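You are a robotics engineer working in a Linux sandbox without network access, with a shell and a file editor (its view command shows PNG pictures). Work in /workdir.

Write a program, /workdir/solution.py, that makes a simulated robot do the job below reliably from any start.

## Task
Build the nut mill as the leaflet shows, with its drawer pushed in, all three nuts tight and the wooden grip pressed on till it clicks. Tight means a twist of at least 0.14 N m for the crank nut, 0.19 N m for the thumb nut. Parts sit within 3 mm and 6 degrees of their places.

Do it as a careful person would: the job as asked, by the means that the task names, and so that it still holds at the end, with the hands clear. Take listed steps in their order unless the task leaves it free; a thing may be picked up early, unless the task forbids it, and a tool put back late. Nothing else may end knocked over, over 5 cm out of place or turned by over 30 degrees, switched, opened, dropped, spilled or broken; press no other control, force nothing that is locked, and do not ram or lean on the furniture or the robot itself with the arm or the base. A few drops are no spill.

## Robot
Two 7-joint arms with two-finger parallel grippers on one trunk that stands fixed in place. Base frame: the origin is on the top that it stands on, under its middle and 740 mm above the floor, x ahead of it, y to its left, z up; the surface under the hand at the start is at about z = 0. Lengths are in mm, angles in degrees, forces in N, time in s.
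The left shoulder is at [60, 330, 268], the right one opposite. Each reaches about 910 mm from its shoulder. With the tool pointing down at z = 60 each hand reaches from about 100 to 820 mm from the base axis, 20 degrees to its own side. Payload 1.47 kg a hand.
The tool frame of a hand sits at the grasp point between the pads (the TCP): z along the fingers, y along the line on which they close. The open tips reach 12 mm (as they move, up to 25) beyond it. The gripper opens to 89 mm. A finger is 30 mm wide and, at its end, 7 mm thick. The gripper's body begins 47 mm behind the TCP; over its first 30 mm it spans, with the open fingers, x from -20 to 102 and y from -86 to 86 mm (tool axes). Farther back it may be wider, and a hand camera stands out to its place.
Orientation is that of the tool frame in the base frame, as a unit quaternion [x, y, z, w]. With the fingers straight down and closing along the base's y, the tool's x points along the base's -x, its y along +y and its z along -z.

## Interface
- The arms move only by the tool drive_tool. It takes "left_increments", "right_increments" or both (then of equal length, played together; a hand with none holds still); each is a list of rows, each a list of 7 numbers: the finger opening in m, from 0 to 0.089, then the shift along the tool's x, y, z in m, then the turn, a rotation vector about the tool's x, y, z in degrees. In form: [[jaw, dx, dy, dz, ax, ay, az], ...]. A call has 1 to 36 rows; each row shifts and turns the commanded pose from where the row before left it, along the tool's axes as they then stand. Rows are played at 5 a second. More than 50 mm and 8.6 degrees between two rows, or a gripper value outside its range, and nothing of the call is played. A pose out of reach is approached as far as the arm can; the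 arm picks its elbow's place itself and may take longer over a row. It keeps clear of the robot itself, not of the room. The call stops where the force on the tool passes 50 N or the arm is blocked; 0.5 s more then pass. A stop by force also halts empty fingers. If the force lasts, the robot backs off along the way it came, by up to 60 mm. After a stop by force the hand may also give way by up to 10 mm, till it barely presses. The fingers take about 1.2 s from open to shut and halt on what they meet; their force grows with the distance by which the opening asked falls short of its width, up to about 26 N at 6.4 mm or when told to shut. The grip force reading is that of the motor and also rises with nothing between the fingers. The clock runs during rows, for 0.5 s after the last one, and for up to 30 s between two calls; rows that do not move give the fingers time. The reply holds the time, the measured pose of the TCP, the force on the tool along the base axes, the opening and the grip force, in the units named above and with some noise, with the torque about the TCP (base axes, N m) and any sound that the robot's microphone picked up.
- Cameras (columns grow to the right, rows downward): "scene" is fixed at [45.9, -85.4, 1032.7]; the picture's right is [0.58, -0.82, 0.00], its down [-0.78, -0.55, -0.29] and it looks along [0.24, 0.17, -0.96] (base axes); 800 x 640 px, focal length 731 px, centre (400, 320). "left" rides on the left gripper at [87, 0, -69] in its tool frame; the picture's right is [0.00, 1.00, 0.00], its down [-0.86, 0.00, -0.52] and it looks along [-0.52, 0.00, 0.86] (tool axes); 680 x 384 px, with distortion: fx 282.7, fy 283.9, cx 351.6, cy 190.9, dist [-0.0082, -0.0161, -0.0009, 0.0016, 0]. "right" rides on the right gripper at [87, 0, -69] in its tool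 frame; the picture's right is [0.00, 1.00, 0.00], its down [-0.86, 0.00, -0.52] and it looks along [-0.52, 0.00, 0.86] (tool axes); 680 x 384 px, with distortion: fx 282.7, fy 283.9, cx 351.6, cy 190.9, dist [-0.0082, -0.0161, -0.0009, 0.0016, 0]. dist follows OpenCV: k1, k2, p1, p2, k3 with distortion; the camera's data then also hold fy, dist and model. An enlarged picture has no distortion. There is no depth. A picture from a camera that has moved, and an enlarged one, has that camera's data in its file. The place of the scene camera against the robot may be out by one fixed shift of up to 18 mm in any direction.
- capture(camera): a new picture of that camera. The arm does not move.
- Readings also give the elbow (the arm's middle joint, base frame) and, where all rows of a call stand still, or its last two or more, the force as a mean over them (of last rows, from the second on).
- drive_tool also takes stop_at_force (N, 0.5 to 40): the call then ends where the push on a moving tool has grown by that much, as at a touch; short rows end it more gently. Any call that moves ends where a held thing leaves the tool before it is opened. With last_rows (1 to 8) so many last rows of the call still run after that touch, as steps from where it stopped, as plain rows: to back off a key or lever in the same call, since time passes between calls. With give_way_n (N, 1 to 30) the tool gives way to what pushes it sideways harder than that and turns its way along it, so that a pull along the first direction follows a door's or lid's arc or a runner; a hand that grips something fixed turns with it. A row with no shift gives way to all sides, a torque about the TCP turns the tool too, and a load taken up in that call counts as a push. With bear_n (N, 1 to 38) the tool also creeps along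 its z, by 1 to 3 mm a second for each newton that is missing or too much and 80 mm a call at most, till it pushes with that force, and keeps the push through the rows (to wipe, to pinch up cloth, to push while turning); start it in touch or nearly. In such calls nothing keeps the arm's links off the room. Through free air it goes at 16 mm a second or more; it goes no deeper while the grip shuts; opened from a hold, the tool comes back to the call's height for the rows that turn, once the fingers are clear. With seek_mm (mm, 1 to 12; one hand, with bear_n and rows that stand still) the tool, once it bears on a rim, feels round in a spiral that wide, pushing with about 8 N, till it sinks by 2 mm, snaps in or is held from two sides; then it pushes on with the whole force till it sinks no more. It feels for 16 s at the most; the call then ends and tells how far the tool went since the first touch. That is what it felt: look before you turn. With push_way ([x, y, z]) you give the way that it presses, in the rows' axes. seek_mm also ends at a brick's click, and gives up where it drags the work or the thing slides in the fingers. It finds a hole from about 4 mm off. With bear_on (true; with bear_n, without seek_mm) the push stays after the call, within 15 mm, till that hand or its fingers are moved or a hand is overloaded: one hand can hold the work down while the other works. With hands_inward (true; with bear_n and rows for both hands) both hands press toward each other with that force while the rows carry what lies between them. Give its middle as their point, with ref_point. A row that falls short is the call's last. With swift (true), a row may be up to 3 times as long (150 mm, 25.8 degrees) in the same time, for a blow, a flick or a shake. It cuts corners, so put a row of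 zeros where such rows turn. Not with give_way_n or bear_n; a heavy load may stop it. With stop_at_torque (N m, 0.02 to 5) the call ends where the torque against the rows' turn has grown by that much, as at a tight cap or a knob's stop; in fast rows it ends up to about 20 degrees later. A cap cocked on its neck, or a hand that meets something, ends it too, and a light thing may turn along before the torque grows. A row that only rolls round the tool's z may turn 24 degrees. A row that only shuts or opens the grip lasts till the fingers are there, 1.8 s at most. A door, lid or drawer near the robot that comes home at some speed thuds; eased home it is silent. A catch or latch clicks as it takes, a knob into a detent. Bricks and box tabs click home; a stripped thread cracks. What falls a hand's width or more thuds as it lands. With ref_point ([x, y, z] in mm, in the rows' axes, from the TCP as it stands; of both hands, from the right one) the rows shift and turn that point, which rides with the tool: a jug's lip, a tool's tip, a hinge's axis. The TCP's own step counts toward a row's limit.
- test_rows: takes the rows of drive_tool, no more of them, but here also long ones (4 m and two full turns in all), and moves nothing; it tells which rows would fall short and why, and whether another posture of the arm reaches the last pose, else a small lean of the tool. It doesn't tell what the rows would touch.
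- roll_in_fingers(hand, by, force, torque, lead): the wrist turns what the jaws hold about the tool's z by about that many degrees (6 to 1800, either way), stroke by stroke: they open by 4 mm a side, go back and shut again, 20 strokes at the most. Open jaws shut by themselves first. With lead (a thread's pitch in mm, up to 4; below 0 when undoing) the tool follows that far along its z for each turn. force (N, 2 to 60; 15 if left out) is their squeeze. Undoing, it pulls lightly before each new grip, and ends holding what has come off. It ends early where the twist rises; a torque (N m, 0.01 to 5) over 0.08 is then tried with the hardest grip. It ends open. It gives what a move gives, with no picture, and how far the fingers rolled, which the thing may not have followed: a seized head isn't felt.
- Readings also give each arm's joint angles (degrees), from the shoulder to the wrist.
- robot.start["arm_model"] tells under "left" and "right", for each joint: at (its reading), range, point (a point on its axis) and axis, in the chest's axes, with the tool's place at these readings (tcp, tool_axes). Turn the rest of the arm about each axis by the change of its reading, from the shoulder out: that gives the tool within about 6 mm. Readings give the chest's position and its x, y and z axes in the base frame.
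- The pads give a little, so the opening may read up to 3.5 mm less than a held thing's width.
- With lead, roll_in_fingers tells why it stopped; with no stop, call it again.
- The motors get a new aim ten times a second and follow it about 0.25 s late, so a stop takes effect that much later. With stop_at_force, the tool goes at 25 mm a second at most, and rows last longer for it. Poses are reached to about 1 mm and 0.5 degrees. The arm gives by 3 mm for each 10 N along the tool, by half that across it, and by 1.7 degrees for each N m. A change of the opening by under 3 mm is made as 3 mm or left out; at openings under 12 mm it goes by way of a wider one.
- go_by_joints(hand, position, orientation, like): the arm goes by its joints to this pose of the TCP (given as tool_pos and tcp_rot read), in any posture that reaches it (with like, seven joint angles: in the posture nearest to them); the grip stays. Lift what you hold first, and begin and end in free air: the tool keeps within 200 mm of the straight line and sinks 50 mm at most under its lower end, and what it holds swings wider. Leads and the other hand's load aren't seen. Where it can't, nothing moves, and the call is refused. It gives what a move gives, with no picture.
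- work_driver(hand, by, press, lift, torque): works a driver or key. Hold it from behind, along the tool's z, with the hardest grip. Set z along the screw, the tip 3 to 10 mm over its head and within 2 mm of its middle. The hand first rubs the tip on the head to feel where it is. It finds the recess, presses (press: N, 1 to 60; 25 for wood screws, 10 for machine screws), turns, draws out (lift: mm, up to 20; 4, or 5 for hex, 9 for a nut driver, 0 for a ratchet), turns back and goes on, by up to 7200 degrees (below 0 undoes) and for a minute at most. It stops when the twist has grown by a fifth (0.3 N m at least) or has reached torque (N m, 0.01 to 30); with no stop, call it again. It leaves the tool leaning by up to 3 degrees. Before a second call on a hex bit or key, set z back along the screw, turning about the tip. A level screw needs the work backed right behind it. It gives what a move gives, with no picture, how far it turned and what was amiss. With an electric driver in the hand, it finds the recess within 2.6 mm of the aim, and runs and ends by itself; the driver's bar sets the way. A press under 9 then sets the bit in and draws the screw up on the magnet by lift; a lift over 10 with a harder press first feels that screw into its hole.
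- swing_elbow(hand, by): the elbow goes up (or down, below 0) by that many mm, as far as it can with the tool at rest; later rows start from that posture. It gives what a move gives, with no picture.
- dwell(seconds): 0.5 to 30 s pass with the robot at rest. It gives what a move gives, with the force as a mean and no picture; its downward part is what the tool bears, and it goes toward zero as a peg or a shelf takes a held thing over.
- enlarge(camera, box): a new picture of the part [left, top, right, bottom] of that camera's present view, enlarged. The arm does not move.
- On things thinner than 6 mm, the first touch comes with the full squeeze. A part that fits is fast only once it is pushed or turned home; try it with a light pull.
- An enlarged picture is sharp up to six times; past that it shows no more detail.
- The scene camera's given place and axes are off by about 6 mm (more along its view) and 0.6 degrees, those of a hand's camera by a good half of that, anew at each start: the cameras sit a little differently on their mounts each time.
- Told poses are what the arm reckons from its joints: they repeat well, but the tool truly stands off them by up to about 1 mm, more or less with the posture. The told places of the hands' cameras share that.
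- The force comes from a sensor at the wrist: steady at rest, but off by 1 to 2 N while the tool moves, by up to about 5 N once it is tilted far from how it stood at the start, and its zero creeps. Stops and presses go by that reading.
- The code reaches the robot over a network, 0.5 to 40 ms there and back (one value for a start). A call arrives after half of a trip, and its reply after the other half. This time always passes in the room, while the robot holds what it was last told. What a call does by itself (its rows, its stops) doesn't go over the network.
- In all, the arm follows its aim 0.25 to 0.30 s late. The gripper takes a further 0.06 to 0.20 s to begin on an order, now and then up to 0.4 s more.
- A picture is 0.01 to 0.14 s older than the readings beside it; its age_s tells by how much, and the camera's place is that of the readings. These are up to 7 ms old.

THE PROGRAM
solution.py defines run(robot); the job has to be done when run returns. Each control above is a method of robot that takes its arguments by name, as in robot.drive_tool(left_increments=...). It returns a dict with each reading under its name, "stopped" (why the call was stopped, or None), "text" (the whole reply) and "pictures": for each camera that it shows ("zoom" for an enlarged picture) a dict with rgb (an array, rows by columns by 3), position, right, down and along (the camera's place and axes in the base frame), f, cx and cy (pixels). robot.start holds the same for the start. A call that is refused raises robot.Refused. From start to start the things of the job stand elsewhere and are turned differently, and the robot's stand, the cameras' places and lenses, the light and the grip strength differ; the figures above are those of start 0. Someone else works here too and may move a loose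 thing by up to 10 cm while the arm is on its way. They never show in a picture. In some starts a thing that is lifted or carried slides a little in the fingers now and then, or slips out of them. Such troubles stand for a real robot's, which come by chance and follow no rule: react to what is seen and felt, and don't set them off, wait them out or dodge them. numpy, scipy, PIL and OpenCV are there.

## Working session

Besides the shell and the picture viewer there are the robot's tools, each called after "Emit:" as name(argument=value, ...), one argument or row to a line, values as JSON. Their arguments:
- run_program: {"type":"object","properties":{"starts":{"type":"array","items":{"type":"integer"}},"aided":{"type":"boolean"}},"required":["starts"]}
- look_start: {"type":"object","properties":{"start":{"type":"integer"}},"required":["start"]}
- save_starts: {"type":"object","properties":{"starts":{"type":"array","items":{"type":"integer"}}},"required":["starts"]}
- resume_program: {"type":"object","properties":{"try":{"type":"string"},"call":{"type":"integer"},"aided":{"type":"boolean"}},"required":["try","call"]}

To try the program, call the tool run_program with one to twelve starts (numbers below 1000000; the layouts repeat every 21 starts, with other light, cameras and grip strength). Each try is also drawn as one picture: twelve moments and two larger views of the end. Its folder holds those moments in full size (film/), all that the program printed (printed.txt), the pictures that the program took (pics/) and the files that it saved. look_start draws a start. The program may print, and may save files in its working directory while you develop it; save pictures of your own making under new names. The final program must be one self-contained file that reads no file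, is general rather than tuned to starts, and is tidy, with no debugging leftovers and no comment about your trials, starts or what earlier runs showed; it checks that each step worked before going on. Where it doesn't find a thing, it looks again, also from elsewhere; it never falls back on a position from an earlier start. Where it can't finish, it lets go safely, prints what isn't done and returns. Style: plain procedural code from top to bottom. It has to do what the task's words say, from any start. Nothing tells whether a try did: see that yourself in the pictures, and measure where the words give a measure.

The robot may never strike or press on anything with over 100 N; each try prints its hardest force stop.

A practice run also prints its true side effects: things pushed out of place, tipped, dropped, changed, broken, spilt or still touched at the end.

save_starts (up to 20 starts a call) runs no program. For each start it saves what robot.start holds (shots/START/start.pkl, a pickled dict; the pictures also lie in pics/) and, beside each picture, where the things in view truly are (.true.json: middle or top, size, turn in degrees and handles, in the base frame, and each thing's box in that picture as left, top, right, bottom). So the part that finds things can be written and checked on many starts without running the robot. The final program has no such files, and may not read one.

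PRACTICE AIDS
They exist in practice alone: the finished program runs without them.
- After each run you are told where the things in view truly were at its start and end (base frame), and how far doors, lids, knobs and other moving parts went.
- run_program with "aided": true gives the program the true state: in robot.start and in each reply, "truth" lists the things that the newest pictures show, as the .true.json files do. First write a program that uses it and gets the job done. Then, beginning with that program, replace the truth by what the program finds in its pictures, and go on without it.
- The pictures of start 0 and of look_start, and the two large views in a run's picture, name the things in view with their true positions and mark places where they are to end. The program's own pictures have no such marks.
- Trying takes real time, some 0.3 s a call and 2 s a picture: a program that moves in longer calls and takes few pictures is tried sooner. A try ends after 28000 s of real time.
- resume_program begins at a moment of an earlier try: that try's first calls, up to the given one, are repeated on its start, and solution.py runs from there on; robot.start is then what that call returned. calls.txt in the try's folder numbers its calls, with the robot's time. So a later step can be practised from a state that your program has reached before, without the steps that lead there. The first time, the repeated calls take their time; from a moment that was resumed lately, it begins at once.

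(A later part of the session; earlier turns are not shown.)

```bash
cd /workdir; cat src/00_head.py src/10_geometry.py src/40_hands.py src/43_things.py src/60_handling.py
```

```text
"""Builds the nut mill."""

from functools import partial
from itertools import islice

import cv2
import numpy as np
from scipy.spatial.distance import cdist
from scipy.spatial.transform import Rotation


# ---------------------------------------------------------------------------------------------
# Poses (4 x 4 matrices; mm and degrees)
# ---------------------------------------------------------------------------------------------

UP = np.array([0, 0, 1.0])


def wrap(angle):
    return (angle + 180) % 360 - 180


def spin(vector):
    """Rotation matrix of a rotation vector."""
    return cv2.Rodrigues(np.radians(np.asarray(vector, float)))[0]


def spin_of(matrix):
    """Rotation vector of a rotation matrix."""
    return Rotation.from_matrix(matrix).as_rotvec(degrees=True)


def pose_at(place=(0, 0, 0), axes=np.eye(3)):
    pose = np.eye(4)
    pose[:3, :3], pose[:3, 3] = axes, place
    return pose


def flat_pose(x, y, z=0, yaw=0):
    return pose_at((x, y, z), spin((0, 0, yaw)))


def turned(vector):
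    return pose_at(axes=spin(vector))


def inverse(pose):
    return pose_at(-pose[:3, :3].T @ pose[:3, 3], pose[:3, :3].T)


def shifted(pose, shift):
    """The pose moved along the base's axes."""
    return pose_at(pose[:3, 3] + shift, pose[:3, :3])


def carry(pose, points):
    return np.asarray(points, float) @ pose[:3, :3].T + pose[:3, 3]


def bearing(vector):
    return np.degrees(np.arctan2(vector[1], vector[0]))


def angle_between(a, b):
    return np.degrees(np.arctan2(np.linalg.norm(np.cross(a, b)), np.dot(a, b)))


def gap_between(a, b):
    """Level distance between the origins of two poses."""
    return np.linalg.norm(a[:2, 3] - b[:2, 3])


def tilt_of(pose):
    return angle_between(pose[:3, 2], UP)


def yaw_of(pose):
    return bearing(pose[:3, 0])
# ---------------------------------------------------------------------------------------------
# The hands
# ---------------------------------------------------------------------------------------------

HANDS = ('left', 'right')
WIDEST = 89


def call(work, control, **arguments):
    reply = getattr(work['robot'], control)(**arguments)
    if 'left_tool_pos' in reply:
        work['readings'] = reply
    work['heard'] += ' '.join(line for line in reply['text'].splitlines() if line.startswith('heard'))
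    return reply


def tool_pose(work, hand):
    readings = work['readings']
    return pose_at(readings[hand + '_tool_pos'], Rotation.from_quat(readings[hand + '_tcp_rot']).as_matrix())


def tool_axes(heading, pitch=0):
    """Fingers down, with the camera toward the heading; the pitch leans the wrist away from it."""
    return spin((0, 0, heading)) @ np.diag([1, -1, -1]) @ spin((0, pitch, 0))


def finger_reach(opening):
    """How far the finger tips stand beyond the grasp point."""
    return np.interp(opening, (0, 30, 45, 60, 76, 89), (25, 24.7, 23.6, 21.5, 17.5, 12))


def finger_blocks(opening):
    tip, pad, bulge = finger_reach(opening), opening / 2, 57 + opening / 3
    solids = []
    for half, thick, z0, z1 in ((15.5, 7.5, tip - 10, tip), (16, 12, tip - 41, tip - 10),
                                (14, 30, tip - 56, tip - 41), (14, bulge - pad, -90, tip - 56)):
        solids += [block(-half, half, pad, pad + thick, z0, z1), block(-half, half, -pad - thick, -pad, z0, z1)]
    return solids


def hand_shape(opening):
    body = [block(-25, 25, -52, 52, -80, -47), block(-38, 38, -52, 52, -150, -80), block(-57, -30, -16, 16, -122, -78)]
    camera = [block(70, 108, -16, 16, -102, -63), block(30, 95, -12, 12, -132, -90)]
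    return shape(finger_blocks(opening) + body + camera + [lathe([(46, -295), (46, -150)])])


def between(start, end, step, turn=8):
    """Poses along the straight way to the end, at most step and turn apart."""
    shift, twist = end[:3, 3] - start[:3, 3], spin_of(start[:3, :3].T @ end[:3, :3])
    count = int(max(np.linalg.norm(shift) / step, np.linalg.norm(twist) / turn)) + 1
    return [pose_at(start[:3, 3] + shift * t, start[:3, :3] @ spin(twist * t)) for t in np.arange(1, count + 1) / count]


def rows_through(work, hand, poses):
    rows, at = [], tool_pose(work, hand)
    for pose in poses:
        change, at = inverse(at) @ pose, pose
        rows.append([work['jaw'][hand] / 1000, *(change[:3, 3] / 1000).tolist(), *spin_of(change[:3, :3]).tolist()])
    return rows


def drive(work, hand, poses, **options):
    """Takes the tool through the poses, as far as the arm stays off the walls; tells why it stopped early, if it did."""
    gaps = wall_gaps(work, hand, joints_of(work, hand), poses)
    count = np.cumprod(gaps[1:] > min(6, gaps[0] - 2)).sum()
    rows = rows_through(work, hand, poses[:count])
    for first in range(0, count, 36):
        reply = call(work, 'drive_tool', **{hand + '_increments': rows[first:first + 36]}, **options)
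        if reply['stopped']:
            return reply['stopped']
    if count < len(poses): log('   WALL guard', gaps)
    return None if count == len(poses) else 'a wall is in the way'


def go_straight(work, hand, pose, step=20, **options):
    return drive(work, hand, between(tool_pose(work, hand), pose, step) + [pose], **options)


def settle(work, hand, pose, within=0.25):
    """Corrects what the arm has fallen short of the pose in free air."""
    for _ in range(5):
        miss = inverse(tool_pose(work, hand)) @ pose
        if np.linalg.norm(miss[:3, 3]) < within and np.linalg.norm(spin_of(miss[:3, :3])) < 1.5 * within:
            break
        go_straight(work, hand, pose)


def set_jaw(work, hand, opening):
    work['jaw'][hand] = float(np.clip(opening, 0, WIDEST))
    drive(work, hand, [tool_pose(work, hand)] * 2)


def opening_of(work, hand):
    return work['readings'][hand + '_opening']


def push_to(work, hand, pose, force):
    """Goes straight to the pose, or till it feels that force; gives how far short it ends."""
    way = pose[:3, 3] - tool_pose(work, hand)[:3, 3]
    go_straight(work, hand, pose, 4.5, stop_at_force=force)
    return (pose[:3, 3] - tool_pose(work, hand)[:3, 3]) @ way / max(np.linalg.norm(way), 0.1)


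def rise(work, hand, height):
    go_straight(work, hand, shifted(tool_pose(work, hand), height * UP), 12)
# ---------------------------------------------------------------------------------------------
# What is known of the things: each stands at a pose, sits on another, or is in a hand
# ---------------------------------------------------------------------------------------------

def pose_of(work, name):
    thing = work['things'][name]
    if 'hand' in thing:
        return tool_pose(work, thing['hand']) @ thing['in hand']
    return pose_of(work, thing['on']) @ thing['seat'] if 'on' in thing else thing['pose']


def note_pose(work, name, pose, doubt=0):
    parent = work['things'].get(name, {}).get('on')
    place = {'on': parent, 'seat': inverse(pose_of(work, parent)) @ pose} if parent else {'pose': pose}
    work['things'][name] = dict(place, doubt=doubt)


def riders(work, name):
    return [other for other, thing in work['things'].items() if thing.get('on') == name]


def built(work, name):
    return name in riders(work, 'body')


def loose_parts(work):
    return [name for name in PARTS if 'pose' in work['things'].get(name, {})]


def held_by(work, hand):
    return next((name for name, thing in work['things'].items() if thing.get('hand') == hand), None)


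def hold_on(work, name):
    """The pose of the tool in the axes of the part that it holds."""
    return inverse(work['things'][name]['in hand'])


def form_of(work, name):
    """A thing's shape, together with the parts that sit on it."""
    return dict(shape_of(name), fitted=[(shape_of(other), work['things'][other]['seat']) for other in riders(work, name)])


def things_near(work, place, name):
    """The shapes and poses of the things that may hide some of the named one at that place."""
    return [(shape_of(other), pose_of(work, other)) for other in work['things'] if other not in (name, *riders(work, name))
            and distance_to(shape_of(other), carry(inverse(pose_of(work, other)), [place]))[0] < 130]


def neighbours(work, name):
    return things_near(work, pose_of(work, name)[:3, 3], name)


def obstacles(work, leave_out=()):
    """Points (x, y, z, doubt) on everything that stands on the table."""
    points = [work['clutter']]
    for name, thing in work['things'].items():
        if name not in leave_out and 'hand' not in thing:
            skin = carry(pose_of(work, name), surface(shape_of(name)))
            points.append(np.c_[skin, np.full(len(skin), thing['doubt'])])
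    return np.vstack(points)
# ---------------------------------------------------------------------------------------------
# Taking and setting down
# ---------------------------------------------------------------------------------------------

# How an upright part is held: the spots, the height of the finger tips there, its width between
# the pads, and the headings of the tool in the part's axes.
ANY_WAY = tuple(range(0, 360, 15))
MIDDLE = ((0, 0),)
HOLDS = {
    'drawer': (((0, -18.5),), 14, 54, (90, 270)),
    'ring': (MIDDLE, 10.5, 48, ANY_WAY),
    'shaft': (MIDDLE, 72, 10, ANY_WAY),
    'hopper': (MIDDLE, 37, 84.5, ANY_WAY),
    'spacer': (MIDDLE, 46, 20, ANY_WAY),
    'bar': (MIDDLE, 1.5, 24, (0, 180)),
    'thumb nut': (MIDDLE, 4, 26, ANY_WAY),
    'bush': (MIDDLE, 2, 24, ANY_WAY),
    'collar': (MIDDLE, 3, 28, ANY_WAY),
    'crank': (((28, 0), (42, 0), (56, 0)), 2, 20, (0, 180)),
    'crank nut': (MIDDLE, 4, 22, ANY_WAY),
    'grip': (MIDDLE, 19, 26, ANY_WAY),
}
# Further holds, which only serve to move a part: the crank's pin and the drawer's rear half.
SPARE_HOLDS = {'crank': (((CRANK_THROW, 0),), 14, 8, (60, 90, 120, 240, 270, 300)), 'drawer': (((0, 10), (0, 36)), 14, 54, (90, 270))}
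PITCHES = (0, 15, -15, 30, -30, -37, 45, 60)
# The hopper is held aslant, so that the shaft passes beside the palm.
BUILD_PITCH = {'hopper': 35}


def gape_for(name, hold):
    """The opening in which the fingers go round the part, for a pose of the tool in the part's axes."""
    x, y, z = carry(inverse(hold), surface(shape_of(name))).T
    return min(2 * np.abs(y[(np.abs(x) < 17) & (z < 26)]).max(initial=4) + 9, WIDEST)


def holding_pose(spot, width, heading, pitch, shy=0):
    """The tool's pose with its lowest finger corner level with the spot, and its pads above it or shy of it."""
    axes, tip = tool_axes(heading, pitch), finger_reach(width)
    pad = axes @ (-8 * np.clip(pitch / 30, -1, 1), 0, tip - 6) + spin((0, 0, heading)) @ (shy * np.sign(pitch), 0, 0)
    corner = axes @ (-15.5 * np.sign(pitch), 0, tip)
    return pose_at(np.subtract(spot, (pad[0], pad[1], corner[2])), axes)


def upright_holds(name, pitch):
    """Tool poses, in the part's axes, that hold it as it stands."""
    spots, tips, width, headings = HOLDS[kind_of(name)]
    return [holding_pose((*spot, tips), width, heading, pitch) for spot in spots for heading in headings]


def holds_on(work, name, pitch, makeshift):
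    """Tool poses, in the part's axes, that hold it as it rests now: the usual ones, or makeshifts for a tight spot."""
    pose, form, kind = pose_of(work, name), shape_of(name), kind_of(name)
    spots, tips, width, headings = SPARE_HOLDS.get(kind, HOLDS[kind]) if makeshift else HOLDS[kind]
    floor, turn = carry(pose, surface(form))[:, 2].min(), yaw_of(pose)
    if tilt_of(pose) < 30:
        spots = [(x, y, min(tips, 1.5) if makeshift and tips < 5 else tips) for x, y in spots]
        pose, turn = np.eye(4), 0
    elif tilt_of(pose) > 150:
        spots = [middle_of(form, pose) - 9 * UP]
    elif headings is ANY_WAY:
        spots, turn = carry(pose, [(0, 0, min(tips + more, form['high'][2] - 3)) for more in (6, 12)]) - 9 * UP, bearing(pose[:3, 2])
        headings = (0, 180)
        if makeshift and form['high'][2] < 70:
            spots, headings = [middle_of(form, pose) - 9 * UP], (90, 270)
    else:
        spots = []
    floor = floor + 1.5 if tilt_of(pose) else 0
    return [inverse(pose) @ holding_pose((x, y, max(floor, z)), width, turn + heading, pitch, shy)
            for x, y, z in spots for heading in headings for shy in ((0, 6, 12) if makeshift and abs(pitch) > 20 else (0,))]


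def approach(work, hand, name, holds, suits):
    """Brings the open hand above the part, for the best of the holds that suits; gives that hold."""
    pose, cloud = pose_of(work, name), obstacles(work, [name])
    top = extent(shape_of(name), pose)[1][2]

    def height(hold):
        return top + 25 - extent(hand_shape(gape_for(name, hold)), pose @ hold)[0][2]

    def cost(hold):
        return awkwardness(work, hand, pose @ hold, gape_for(name, hold), cloud, height(hold)) + (180 - tilt_of(pose @ hold)) / 12

    for hold in islice(filter(suits, ranked(holds, cost)), 10):
        park(work, other_hand(hand))
        work['jaw'][hand] = gape_for(name, hold)
        if travel(work, hand, shifted(pose @ hold, height(hold) * UP), [pose @ hold]):
            return hold
    return None


def take(work, hand, name, pitches, suits, makeshift=False):
    """Picks the part up in a hold that suits, if the hand can."""
    for _ in range(3):
        holds = [hold for pitch in pitches for hold in holds_on(work, name, pitch, makeshift)]
        hold, expected = approach(work, hand, name, holds, suits), pose_of(work, name)
        if hold is None:
            return False
        expect(work, hand, name, 7, 7.5)
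        goal = pose_of(work, name) @ hold
        if angle_between(goal[:3, 0], (expected @ hold)[:3, 0]) < 20 and \
                fits(work, hand, goal, work['jaw'][hand], obstacles(work, [name])):
            break
    else:
        return False
    settle(work, hand, shifted(goal, (tool_pose(work, hand)[2, 3] - goal[2, 3] - 18) * UP), 0.5)
    short = push_to(work, hand, goal, 4)
    if short > 3:
        raise RuntimeError(f'something is in the way of the fingers at the {name}')
    settle(work, hand, shifted(goal, max(short, 0) * UP), 0.4)
    work['things'][name] = {'hand': hand, 'in hand': inverse(tool_pose(work, hand)) @ pose_of(work, name), 'doubt': 0}
    work['things'][name]['in hand'][1, 3] = inverse(hold)[1, 3]
    set_jaw(work, hand, 0)
    show(work, hand, 'gripped ' + name)
    check_held(work, hand, name)
    note_held(work, hand, name)
    foot = extent(shape_of(name), pose_of(work, name))[0][2]
    rise(work, hand, np.max(around(obstacles(work), pose_of(work, name)[:3, 3], 12)[:, 2] - foot + 8, initial=35))
    return True


def let_go(work, hand, name, pose):
    """Opens the fingers and lifts them clear of the part, which is to stay at that pose."""
    work['things'][name] = {'pose': pose, 'doubt': 2}
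    set_jaw(work, hand, opening_of(work, hand) + 9)
    tips = extent(hand_shape(work['jaw'][hand]), tool_pose(work, hand))[0][2]
    rise(work, hand, max(extent(shape_of(name), pose)[1][2] + 25 - tips, 25))


def gap_map(work, cloud):
    """The level distance from each cell of the table to the cloud or the table's bounds."""
    low, high = work['table']
    free = np.ones(((high - low) / CELL).astype(int) + 1, np.uint8)
    free[[0, -1]] = free[:, [0, -1]] = 0
    free[cell_of(work, free, cloud)] = 0
    return cv2.distanceTransform(free, cv2.DIST_L2, 5) * CELL


def cell_of(work, grid, points):
    index = ((points[..., :2] - work['table'][0]) / CELL + 0.5).astype(int).clip(0, np.subtract(grid.shape, 1))
    return index[..., 0], index[..., 1]


def free_places(work, hand, name):
    """Places where the part may be left for the builder, the best first."""
    cloud = np.vstack([obstacles(work, [name]), work['kept free']])
    cells, form = level_cells(*work['table']), shape_of(name)
    room, tall = (gap_map(work, some)[cell_of(work, cells[..., 0], cells)] for some in (cloud, cloud[cloud[:, 2] > 100]))
    room -= np.linalg.norm((form['high'] - form['low'])[:2]) / 2
    reach = {arm: np.linalg.norm(cells[..., :2] - work['shoulder'][arm][:2], axis=-1) for arm in HANDS}
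    cost = (np.linalg.norm(cells - pose_of(work, name)[:3, 3], axis=-1) / 10 + 2 * (40 - room).clip(0) + (110 - tall).clip(0)
            + (260 - np.minimum(*reach.values())).clip(0) + (np.maximum(reach[hand], reach[work['builder']]) - 560).clip(0) / 2
            + (190 - cells[..., 0]).clip(0))
    cost[room < 14] = np.inf
    places = []
    while len(places) < 8 and np.isfinite(cost.min()):
        places.append(cells[np.unravel_index(cost.argmin(), cost.shape)])
        cost[np.linalg.norm(cells - places[-1], axis=-1) < 50] = np.inf
    return places


def stances_for(name, hold):
    """The rotations in which a part can be set down from that hold, the nearest to upright first."""
    form, hand = shape_of(name), hand_shape(gape_for(name, hold))
    turns = [np.eye(3)]
    if kind_of(name) in (*ROUND, 'shaft'):
        across = units(hold[:3, 1] * (1, 1, 0) if abs(hold[2, 1]) < 0.7 else np.cross(hold[:3, 2], UP))
        turns += [spin(across * side * LYING_TILT.get(kind_of(name), 90)) for side in (-1, 1)]
    return [axes for axes in turns if extent(hand, resting(form, axes) @ hold)[0][2] > -2]


def set_down(work, hand, name, suits=lambda hold: True):
    """Leaves the held part on the table, where the builder can take it in a hold that suits."""
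    form, cloud, hold = shape_of(name), obstacles(work), hold_on(work, name)
    wanted = [other for other in upright_holds(name, BUILD_PITCH.get(name, 0))[::-1] if suits(other)]

    def cost(pose):
        easy = tilt_of(pose) > 30 or any(awkwardness(work, work['builder'], pose @ other, gape_for(name, other), cloud) < 3
                                         for other in wanted)
        return awkwardness(work, hand, shifted(pose @ hold, 3 * UP), gape_for(name, hold), cloud, 40) + (0 if easy else 5)

    for axes in stances_for(name, hold):
        for place in free_places(work, hand, name):
            for pose in ranked([resting(form, spin((0, 0, yaw)) @ axes, place) for yaw in range(0, 360, 30)], cost)[:2]:
                if travel(work, hand, shifted(pose @ hold, 30 * UP), [pose @ hold]):
                    has_slid(work, hand, name)
                    goal = pose @ hold_on(work, name)
                    go_straight(work, hand, shifted(goal, 20 * UP))
                    short = push_to(work, hand, shifted(goal, -4 * UP), 3) - 4
                    show(work, hand, 'set down %s short %.1f' % (name, short))
                    if short < 5:
                        check_held(work, hand, name)
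                        return let_go(work, hand, name, pose)
                    rise(work, hand, 40)
                    break
    raise RuntimeError(f'there is no place to set the {name} down')


def move_aside(work, name, suits=lambda hold: True, waiting=()):
    """Moves a part to a free place, with either hand, and first its neighbours if they are in the way."""
    fallen = tilt_of(pose_of(work, name)) > 30
    for _ in range(8):
        for upright, makeshift in ((True, False), (False, False), (False, True)) if fallen else ((True, False), (True, True)):
            def settable(hold):
                return any(axes[2, 2] > 0.9 or not upright for axes in stances_for(name, hold))

            for hand in (work['builder'], other_hand(work['builder'])):
                if take(work, hand, name, PITCHES, settable, makeshift):
                    return set_down(work, hand, name, suits)
        skin = carry(pose_of(work, name), surface(shape_of(name)))
        gaps = {other: distance_to(shape_of(other), carry(inverse(pose_of(work, other)), skin)).min()
                for other in loose_parts(work) if other not in (name, *waiting)}
        if min(gaps.values(), default=np.inf) < 50 and len(waiting) < 2:
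            move_aside(work, min(gaps, key=gaps.get), waiting=(name, *waiting))
        else:
            # The heights of unknown things are upper bounds; the fingers feel their way where they are lowered.
            near = np.linalg.norm(work['clutter'][:, :2] - skin[:, :2].mean(0), axis=1) < 120
            work['clutter'][near, 2] = work['clutter'][near, 2] / 2 - 6
    raise RuntimeError(f'no hand can take the {name}')


def fetch(work, name, suits):
    """Gets the part into the builder's hand, in a hold that suits."""
    for _ in range(4):
        if name not in work['things']:
            # It may lie hidden under a part that leans on it.
            for other in loose_parts(work):
                if 8 < tilt_of(pose_of(work, other)) < 30:
                    move_aside(work, other)
            raise RuntimeError(f'the {name} is not to be seen')
        if held_by(work, work['builder']) == name:
            return
        upright = tilt_of(pose_of(work, name)) < 30
        pitches = (BUILD_PITCH.get(name, 0),) if upright else (-30, -15, 0, 45) if name == 'grip' else ()
        if take(work, work['builder'], name, pitches, suits):
            return
        move_aside(work, name, suits)
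    raise RuntimeError(f'the {name} cannot be taken as it has to be held')
```

```bash
cd /workdir; cat src/25_parts.py src/50_looking.py src/58_survey.py
```

```text
# ---------------------------------------------------------------------------------------------
# The mill's parts. Each has its origin under its middle, with z up as it is built in.
# ---------------------------------------------------------------------------------------------

POST_X = 58
CRANK_THROW = 76
PARTS = ('drawer', 'ring', 'shaft', 'hopper', 'spacer 1', 'spacer 2', 'bar', 'thumb nut 1', 'thumb nut 2',
         'bush', 'collar', 'crank', 'crank nut', 'grip')
ROUND = ('ring', 'hopper', 'spacer', 'thumb nut', 'bush', 'collar', 'crank nut', 'grip')
TWO_FACED = ('spacer', 'bush', 'collar', 'bar')
ON_BOARD = {'bar': flat_pose(0, -3, 18), 'shaft': flat_pose(0, 42.3, 11)}


def kind_of(name):
    return name.rstrip(' 12')


def shape_of(name):
    return SHAPES[kind_of(name)]


def uprights(x0, x1, y0, y1, z0, z1):
    return np.vstack([seam((x, y, z0), (x, y, z1)) for x in (x0, x1) for y in (y0, y1)])


def box_edges(x0, x1, y0, y1, z0, z1):
    return np.vstack([frame(x0, x1, y0, y1, z0), frame(x0, x1, y0, y1, z1), uprights(x0, x1, y0, y1, z0, z1)])


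def body_shape():
    """The posts stand along x; the drawer's slot opens toward -y."""
    solids = [block(-80, 80, -65.2, 65.2, 0, 6), block(-76, 76, -61, 61, 6, 9), block(-71.8, 71.8, -56.8, 56.8, 52, 63),
              block(-70, -29, -54, 54, 9, 52), block(29, 70, -54, 54, 9, 52), block(-30, 30, 34, 54, 9, 52),
              lathe([(30, 63), (30, 69.6)], [(25.7, 63), (25.7, 69.6)], outline=False)]
    edges = [frame(-80, 80, -65.2, 65.2, 6), frame(-71.8, 71.8, -56.8, 56.8, 63), rim(30, 69.6), rim(25.7, 69.6),
             rim(9.3, 63.5), rim(5.3, 63.5), rim(16.7, 63.5)]
    for x in (-POST_X, POST_X):
        solids.append(lathe([(4, 63), (4, 144.6), (3, 145.8)], x=x))
        edges.append(rim(3, 145.8, x))
    return shape(solids, edges)


def drawer_shape():
    """The knob is at -y."""
    solids = [block(-27.3, 27.3, -33.7, 53.3, 0, 3), block(-27.3, 27.3, -33.7, -29, 0, 37),
              block(-27.3, 27.3, 49.4, 53.3, 0, 37), block(-27.3, -23.5, -33.7, 53.3, 0, 37),
              block(23.5, 27.3, -33.7, 53.3, 0, 37), block(-5.5, 5.5, -53.3, -41, 14.5, 25.5)]
    knob = [rim(7.8, y)[:, [0, 2, 1, 3, 5, 4]] + [0, 0, 20, 0, 0, 0] for y in (-52, -43.5)]
    knob += [seam((x, -52, 20), (x, -43.5, 20)) for x in (-7.8, 7.8)]
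    return shape(solids, [box_edges(-27.3, 27.3, -33.7, 53.3, 0, 37), frame(-23.5, 23.5, -29, 49.4, 37), *knob])


def sleeve_shape(radius, height, bore, chamfer):
    body = lathe([(radius, 0), (radius, height)], [(bore, 0), (bore, height)])
    return shape([body], [rim(r, z) for r in (radius - chamfer, bore + 0.7) for z in (0, height)])


def nut_shape(radius):
    body = lathe([(radius - 0.25, 0), (radius - 0.25, 16), (radius - 2, 18)])
    return shape([body], [rim(radius - 2, 18), rim(radius - 0.25, 16), rim(radius - 0.25, 0), rim(4.5, 0)])


def ring_shape():
    body = lathe([(24, 0), (24, 23), (22.9, 24)], [(15.5, 0), (20.4, 24)])
    return shape([body], [rim(22.9, 24), rim(20.4, 24), rim(24, 23), rim(15.5, 0), rim(24, 0)])


def hopper_shape():
    body = lathe([(26.3, 0), (26.3, 12), (42.3, 52)], [(24.3, 0), (24.3, 12), (40.7, 52)])
    return shape([body], [rim(42.3, 52), rim(40.7, 52), rim(24.3, 0), rim(26.3, 0)])


def shaft_shape():
    """The sides of its square face along x and y."""
    solids = [lathe([(4, 0), (4, 9)]), lathe([(14.5, 9), (6, 31.3)]), lathe([(5, 31.3), (5, 103.6)]),
              block(-3.3, 3.3, -3.3, 3.3, 103.6, 111), lathe([(3, 111), (3, 122.2), (2, 123.5)])]
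    return shape(solids, [rim(14.5, 9), rim(6, 31.3), rim(5, 103.6), rim(2, 123.5),
                          frame(-3.3, 3.3, -3.3, 3.3, 111), uprights(-3.4, 3.4, -3.4, 3.4, 103.6, 111)])


def tip_shape():
    """The shaft's upper end, in the shaft's axes."""
    whole = shaft_shape()
    return shape([lathe([(5, 96), (5, 103.6)]), *whole['solids'][3:]], [whole['edges'][whole['edges'][:, 2] > 96]])


def bar_shape():
    holes = [rim(r, z, x) for r, x in ((4.6, -POST_X), (5.6, 0), (4.6, POST_X)) for z in (0, 9.7)]
    return shape([block(-71, 71, -12, 12, 0, 9.7)], [box_edges(-71, 71, -12, 12, 0, 9.7), *holes])


def crank_shape():
    """The origin is under the square hole; the pin is at +x."""
    solids = [block(-11, 86, -10, 10, 0, 9.5), lathe([(4, 9.5), (4, 31), (3, 32)], x=CRANK_THROW)]
    holes = [frame(-3.8, 3.8, -3.8, 3.8, z) for z in (0, 9.5)]
    return shape(solids, [box_edges(-10.8, 85.8, -9.85, 9.85, 0, 9.5), *holes, rim(3, 32, CRANK_THROW)])


def grip_shape():
    body = lathe([(8, 0), (8.9, 8), (12, 17), (13, 27), (12, 34.3), (8, 40)])
    return shape([body], [rim(8, 0), rim(8, 40), rim(4.5, 0)])


def board_shape():
    """The bar lies along x on the rails; the shaft stands at +y."""
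    solids, edges = [block(-90, 90, -62, 62, 0, 7.5)], [box_edges(-90, 90, -62, 62, 0, 7.5)]
    for x in (-30, 30):
        solids.append(block(x - 5, x + 5, -59.5, 16, 7.5, 18))
        edges.append(frame(x - 4.8, x + 4.8, -59.5, 16, 18))
    return shape(solids, edges)


def leaflet_shape():
    """A tent with its ridge along y and its print toward -x."""
    steps = [block(z / 3 - 90, 90 - z / 3, -209, 209, 0, z) for z in range(20, 270, 40)]
    foot, ridge = np.array([(-91, -210, 0), (-91, 210, 0)]), np.array([(0, -210, 270), (0, 210, 270)])
    form = shape(steps, [seam(*foot), seam(foot[0], ridge[0]), seam(foot[1], ridge[1])])
    form['surface'] = np.array([(x, y, 270 - abs(x) * 270 / 91) for x in spread(-91, 91, 2.6) for y in spread(-210, 210, 8)])
    return form


SHAPES = {
    'body': body_shape(), 'drawer': drawer_shape(), 'ring': ring_shape(), 'shaft': shaft_shape(),
    'hopper': hopper_shape(), 'spacer': sleeve_shape(10, 60, 4.5, 0), 'bar': bar_shape(),
    'thumb nut': nut_shape(13), 'bush': sleeve_shape(12, 10, 5.5, 0.5), 'collar': sleeve_shape(13.8, 15, 5.5, 0.3),
    'crank': crank_shape(), 'crank nut': nut_shape(11), 'grip': grip_shape(), 'board': board_shape(),
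    'leaflet': leaflet_shape(), 'arm base': shape([lathe([(65, 0), (65, 10), (52, 150), (56, 300)])]),
    'tip': tip_shape(),
    'post': shape([lathe([(4, 134), (4, 144.6), (3, 145.8)])], [rim(3, 145.8)]),
    'pin': shape([lathe([(4, 22), (4, 31), (3, 32)], x=CRANK_THROW)], [rim(3, 32, CRANK_THROW)]),
    'mast': shape([lathe([(53, 0), (53, 90)]), lathe([(34, 90), (34, 700)], x=-12)]),
}
# ---------------------------------------------------------------------------------------------
# Looking with the hands' cameras
# ---------------------------------------------------------------------------------------------

LEVEL_PLAY = np.array([1, 1, 0, 0, 0, 1.0])


def camera_axes(picture):
    return Rotation.from_matrix(np.array([picture[key] for key in ('right', 'down', 'along')]).T).as_matrix()


def camera_of(work, hand, pose):
    """The hand's camera with the tool at that pose, as a view."""
    picture = work['robot'].start['pictures'][hand]
    return {'pose': pose @ work['mount'][hand] @ work['lens'][hand], 'f': picture['f'], 'rgb': picture['rgb'],
            'centre': np.array([picture['cx'], picture['cy']])}


def enlarged(work, hand, box):
    """A part of the hand camera's picture, as a view."""
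    pose = tool_pose(work, hand)
    picture = call(work, 'enlarge', camera=hand, box=[int(value) for value in box])['pictures']['zoom']
    stand = pose_at(pose[:3, 3], camera_axes(picture))
    fingers = shape(finger_blocks(opening_of(work, hand)))
    return {'rgb': picture['rgb'], 'f': picture['f'], 'centre': np.array([picture['cx'], picture['cy']]) - 0.5,
            'hand': hand, 'stand': stand, 'pose': stand @ work['lens'][hand], 'slopes': {},
            'light': work['light'][hand], 'screens': [(fingers, pose)]}


def look(work, hand, points):
    """A view from the hand's camera, enlarged to the points."""
    camera = camera_of(work, hand, tool_pose(work, hand))
    size = np.array(camera['rgb'].shape[1::-1])
    pixels = project(camera, points)[0].clip(0, size)
    share = np.clip(((np.ptp(pixels, axis=0) + 12) / size).max(), 1 / 6, 1)
    corner = np.clip((pixels.min(0) + pixels.max(0) - share * size) / 2, 0, size * (1 - share))
    return enlarged(work, hand, (*corner, *corner + share * size))


def lens_matrix(view):
    return np.array([[view['f'], 0, view['centre'][0]], [0, view['f'], view['centre'][1]], [0, 0, 1]])


def joined(whole, quarters):
    """The whole view at twice its size, with the enlarged quarters laid over it."""
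    view = dict(whole, f=2 * whole['f'], centre=2 * whole['centre'] + 0.5, rgb=cv2.resize(whole['rgb'], None, fx=2, fy=2))
    for quarter in quarters:
        warp = lens_matrix(view) @ view['pose'][:3, :3].T @ quarter['pose'][:3, :3] @ np.linalg.inv(lens_matrix(quarter))
        cv2.warpPerspective(quarter['rgb'], warp, view['rgb'].shape[1::-1], view['rgb'], borderMode=cv2.BORDER_TRANSPARENT)
    return view


def look_wide(work, hand):
    """All that the hand's camera shows, in detail."""
    height, width = work['robot'].start['pictures'][hand]['rgb'].shape[:2]
    boxes = np.array([(x, y, x + 0.54, y + 0.54) for y in (0, 0.46) for x in (0, 0.46)]) * (width, height, width, height)
    return joined(enlarged(work, hand, (0, 0, width, height)), [enlarged(work, hand, box) for box in boxes])


def find_near(form, pose, views, reach, swing=0, others=(), play=LEVEL_PLAY):
    """Fits a shape that is at most reach and swing (about the vertical) from the pose."""
    poses = [pose_at(pose[:3, 3], spin((0, 0, yaw)) @ pose[:3, :3]) for yaw in spread(-swing, swing, 2.5)]
    grain = max(0.5, reach / 10)
    pose = sweep(form, poses, views, level_grid(reach, grain), grain, others)[0]
    return fit(form, pose, views, play * 2, (2 * grain, 1, 0.6, 0.4, 0.3), others)


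def calibrate(work, hand, names, views):
    """Finds how the camera sits on the hand, from views of some things from several sides."""
    views, marks, weights = [view for view in views if view['hand'] == hand], [], []
    for number, name in enumerate(names):
        form, rough, others = form_of(work, name), pose_of(work, name), neighbours(work, name)
        for view in views:
            view = cropped(view, corners(form, rough, 15))
            if len(visible_edges(form, rough, view, others)[0]) > len(form['edges']) / 5:
                pose, match = find_near(form, rough, [view], 18, 2.5, others, np.array([2, 2, 2, 0.3, 0.3, 2]))
                points, ways, offset, weight, pixel = edge_misses(form, pose, view, 0.4, others)
                sights = points + ways * offset[:, None] - view['pose'][:3, 3]
                planes = ways - sights * ((ways * sights).sum(1) / (sights * sights).sum(1))[:, None]
                marks.append((number, view['stand'], carry(inverse(pose), points), planes @ view['pose'][:3, :3]))
                weights.append(weight * (match > 0.2) / np.hypot(0.7, pixel) ** 2)
    if len(marks) < 3:
        return False

    def guess(x):
        poses = [pose_of(work, name) for name in names]
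        return (work['lens'][hand] @ pose_at(x[:3], spin(x[3:6])),
                [shifted(pose, (dx, dy, 0)) @ turned((0, 0, yaw)) for pose, (dx, dy, yaw) in zip(poses, x[6:].reshape(-1, 3))])

    def misses(x):
        lens, poses = guess(x)
        return np.concatenate([(carry(inverse(stand @ lens) @ poses[number], points) * planes).sum(1)
                               for number, stand, points, planes in marks])

    play = np.array([3, 3, 3, 0.15, 0.15, 0.15] + [0.3 + 10 * work['things'][name]['doubt'] for name in names for _ in range(3)])
    x = np.zeros(len(play))
    for span in (24, 10, 4, 1.5, 0.8):
        rates = np.array([misses(x) - misses(x + 0.01 * way) for way in np.eye(len(x))]).T / 0.01
        x += robust_step(rates, misses(x), np.concatenate(weights), span, play, x)[0]
    work['lens'][hand], poses = guess(x)
    for name, pose in zip(names, poses):
        note_pose(work, name, pose)
    for view in views:
        view['pose'] = view['stand'] @ work['lens'][hand]
    return True


def measure(work, hand, name, reach=6, swing=0, least=0.16):
    """Looks at a standing thing from where the hand is and corrects its pose; tells whether it is there."""
    kind, form, rough, others = kind_of(name), form_of(work, name), pose_of(work, name), neighbours(work, name)
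    views = [look(work, hand, corners(form, rough, reach + 10))]
    swing *= kind not in ROUND or tilt_of(rough) % 179 > 30
    play = np.array([1, 1, 1, 2, 2, 2]) if name == 'crank' else LEVEL_PLAY * (1, 1, 1, 1, 1, swing > 0)
    offers = []
    for start in [rough, half_turned(kind, rough)] if name == 'drawer' and not built(work, name) else [rough]:
        pose, match = find_near(form, start, views, reach, swing, others, play)
        offers.append((match * (built(work, name) or colour_match(kind, pose, views)), pose))
    score, pose = max(offers, key=lambda offer: offer[0])
    log('   measure', name, P(pose), 'moved', (pose - rough)[:3, 3], '%.1f' % wrap(yaw_of(pose) - yaw_of(rough)), 'score', ['%.2f' % o[0] for o in offers])
    if score > least:
        note_pose(work, name, pose)
    return score > least


def expect(work, hand, name, reach=5, swing=0):
    if not measure(work, hand, name, reach, swing):
        raise RuntimeError(f'the {name} is not where it was')


def note_held(work, hand, name):
    """Notes where the part sits between the fingers that have just shut on it, and how it looks there."""
    form, tool, pose = shape_of(name), tool_pose(work, hand), pose_of(work, name)
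    view = look(work, hand, corners(form, pose, 12))
    pose, match = fit(form, pose, [view], np.array([0.4, 0.4, 0.2, 0.3, 0.3, 0.7]))
    log('   held', name, tool[:3, :3].T @ (pose - pose_of(work, name))[:3, 3], '%.2f' % match)
    points, ways, offset, weight, _ = edge_misses(form, pose, view, 0.6)
    points = points + ways * (offset / (ways * ways).sum(1))[:, None]
    tangents = np.cross(ways, points - view['pose'][:3, 3])
    edges = np.c_[carry(inverse(pose), points), tangents / np.linalg.norm(tangents, axis=1)[:, None] @ pose[:3, :3]]
    work['things'][name].update({'in hand': inverse(tool) @ pose, 'looks': dict(form, solids=[], edges=edges[weight > 0.4])})


def has_slid(work, hand, name):
    """Tells whether the part has moved between the fingers, and notes where it is then."""
    check_held(work, hand, name)
    form, rough, tool = work['things'][name]['looks'], pose_of(work, name), tool_pose(work, hand)
    views = [look(work, hand, corners(form, rough, 12))]
    pose, match = fit(form, rough, views, np.full(6, 0.4), (0.8, 0.5, 0.3))
    pads = tool @ pose_at((0, 0, finger_reach(opening_of(work, hand)) - 7))
    slips = [pads @ turned((0, angle, 0)) @ inverse(pads) @ rough for angle in range(-24, 25, 3)]
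    slid = sweep(form, slips, views, level_grid(12, 0.8)[:, (0, 2, 1)] @ tool[:3, :3].T, 0.8)[0]
    slid, better = fit(form, slid, views, np.full(6, 3.0))
    log('   slid?', name, *('%s %s %.2f' % (tool[:3, :3].T @ (middle_of(form, p) - middle_of(form, rough)), tool[:3, :3].T @ spin_of(p[:3, :3] @ rough[:3, :3].T), m) for p, m in ((pose, match), (slid, better))), truth_of(work, name))
    pose = slid if better > match + 0.12 else pose
    moved = np.linalg.norm(corners(form, pose) - corners(form, rough), axis=1).mean() > 1
    if moved:
        work['things'][name]['in hand'] = inverse(tool) @ pose
    return moved


def check_held(work, hand, name):
    if opening_of(work, hand) < 4:
        del work['things'][name]
        raise RuntimeError(f'the {name} is not in the fingers')
# ---------------------------------------------------------------------------------------------
# Surveying the table
# ---------------------------------------------------------------------------------------------

# Where the left hand looks from (x, y, heading, pitch); the right one mirrors them.
STATIONS = ((400, 100, -34, 0), (420, 100, -34, 40), (450, 330, 0, 40), (400, 560, 25, 30), (340, 520, 25, 0), (390, 330, 0, 0))


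def begin(robot):
    """All that the program knows, as it stands at the start."""
    start = robot.start
    work = {'robot': robot, 'readings': start, 'things': {}, 'heard': '', 'surveys': 0, 'tried': set(), 'builder': None,
            'clutter': np.zeros((0, 4)), 'kept free': np.zeros((0, 4)), 'table': None,
            'jaw': {}, 'shoulder': {}, 'ranges': {}, 'mount': {}, 'lens': {}, 'light': {}}
    note_pose(work, 'mast', np.eye(4))
    for hand, base in zip(HANDS, ('arm base 1', 'arm base 2')):
        tool, picture = tool_pose(work, hand), start['pictures'][hand]
        axes = camera_axes(picture)
        work['jaw'][hand] = WIDEST
        work['shoulder'][hand] = np.add(start['chest position'], start['arm_model'][hand]['point'][0])
        work['ranges'][hand] = np.array(start['arm_model'][hand]['range'])
        work['mount'][hand] = pose_at(axes=tool[:3, :3].T @ axes)
        work['lens'][hand] = pose_at(axes.T @ (picture['position'] - tool[:3, 3]))
        work['light'][hand] = light_in(picture['rgb'])
        note_pose(work, base, flat_pose(*work['shoulder'][hand][:2]), 9)
    return work


def tour(work):
    """Wide views of the whole table, from somewhat different places each time."""
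    views, dice = [], np.random.default_rng(work['surveys'])
    if work['table'] is None:
        views = [look_wide(work, hand) for hand in HANDS]
        find_table(work, views)
    else:
        for hand in HANDS:
            park(work, hand)
    for hand in HANDS[::-1]:
        if not held_by(work, hand):
            work['jaw'][hand] = WIDEST
        for place in STATIONS:
            change = dice.uniform(-1, 1, 4) * (40, 60, 25, 10) * (work['surveys'] > 0)
            if travel(work, hand, station(hand, *(place + change))):
                views.append(look_wide(work, hand))
        park(work, hand)
    work['surveys'] += 1
    return views


def go_to_see(work, hand, points, heading, place):
    """Turns the camera toward the heading, at a place that is told from the points' top and turns with it."""
    top, cloud = np.append(points[:, :2].mean(0), points[:, 2].max()), obstacles(work)
    poses = [pose_at(top + spin((0, 0, heading)) @ place + higher * UP, tool_axes(heading)) for higher in (0, 60, 120)]
    return any(awkwardness(work, hand, pose, work['jaw'][hand], cloud) < 5 and travel(work, hand, pose) for pose in poses)


def look_from(work, hand, name, heading, place):
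    box = corners(shape_of(name), pose_of(work, name), 8)
    return look(work, hand, box) if go_to_see(work, hand, box, heading, place) else None


def fly_round(work, hand):
    """Views of the mill from above, with the camera on different sides and at two heights."""
    out = bearing(pose_of(work, 'body')[:3, 3] - work['shoulder'][hand])
    places = ((-40, 0, 50), (0, 40, 110), (-60, -30, 50), (0, -40, 110), (20, 0, 50))
    views = [look_from(work, hand, 'body', out + roll, place) for roll, place in zip((-140, -70, 0, 70, 140), places)]
    return [view for view in views if view]


def find_front(work, hand):
    """Turns the body's axes so that the side with the slot, which bears bright letters, is at -y."""
    pose, turn = pose_of(work, 'body'), yaw_of(tool_pose(work, hand))
    sides = [(side, yaw_of(pose) + 90 * side + aside) for aside in (0, 25, -25, 50, -50) for side in (-1, 1)]
    for side, heading in sorted(sides[:2], key=lambda option: abs(wrap(option[1] - turn))) + sides[2:]:
        view = look_from(work, hand, 'body', heading, (105, 0, 40))
        if view:
            letters = np.stack(np.meshgrid(np.r_[-65:-35, 35:65], [54 * side], np.r_[24:37], indexing='ij'), -1)[:, 0]
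            red = sample(view['rgb'], project(view, carry(pose, letters))[0])[..., 0] / view['light'][0] + 0.02
            contrast = np.percentile(red, 93) / np.percentile(red, 30)
            log('   front', side, contrast)
            if (contrast > 1.9) == (side > 0):
                note_pose(work, 'body', pose @ turned((0, 0, 180)))
            return
    raise RuntimeError('neither side of the mill can be looked at')


def set_up(work, views):
    """Chooses the hand that builds, and calibrates both cameras."""
    mill = pose_of(work, 'body')[:3, 3]
    builder = min(HANDS, key=lambda hand: np.linalg.norm(mill - work['shoulder'][hand]))
    find_leaflets(work, views)
    calibrate(work, builder, ['body', 'board'], views + fly_round(work, builder))
    calibrate(work, other_hand(builder), ['body', 'board'], views)
    find_leaflets(work, views)
    find_front(work, builder)
    work['builder'] = builder
    log('   lens', *(work['lens'][h][:3, 3] for h in HANDS), 'body', P(pose_of(work, 'body')), 'table', work['table'].ravel())


def seen_from_near(work, name):
    """Whether a hand's camera, brought near, shows the part where it is thought to be."""
    box = corners(shape_of(name), pose_of(work, name))
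    for hand in sorted(HANDS, key=lambda hand: np.linalg.norm(box[0] - work['shoulder'][hand])):
        out = bearing(box[0] - work['shoulder'][hand])
        park(work, other_hand(hand))
        for roll, ahead in ((0, -30), (100, -30), (-100, -30), (0, 100)):
            if go_to_see(work, hand, box, out + roll, (ahead, 0, 70)):
                return measure(work, hand, name, 8, 10, 0.33)
    return False


def check_offers(work, offers):
    """Looks closely at the best few faint offers for each part that is missing."""
    checked = []
    for _, pose, kind in sorted(offers, key=lambda offer: -offer[0]):
        name = missing_part(work, kind)
        if name and checked.count(name) < 3 and not overlaps(work, name, pose):
            checked.append(name)
            note_pose(work, name, pose, 4)
            if not seen_from_near(work, name):
                del work['things'][name]


def survey(work):
    """Looks the whole table over and brings all that is known of it up to date."""
    views = tour(work)
    if not work['builder']:
        find_table(work, views)
    find_stand(work, 'body', views)
    find_stand(work, 'board', views)
    if not work['builder']:
        set_up(work, views)
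    for name in loose_parts(work) + riders(work, 'board'):
        if not still_there(work, name, views):
            del work['things'][name]
    offers = find_parts(work, views, False) + find_parts(work, views, True)
    find_clutter(work, views)
    if any(missing_part(work, kind) for _, _, kind in offers):
        check_offers(work, offers)
        find_clutter(work, views)
```

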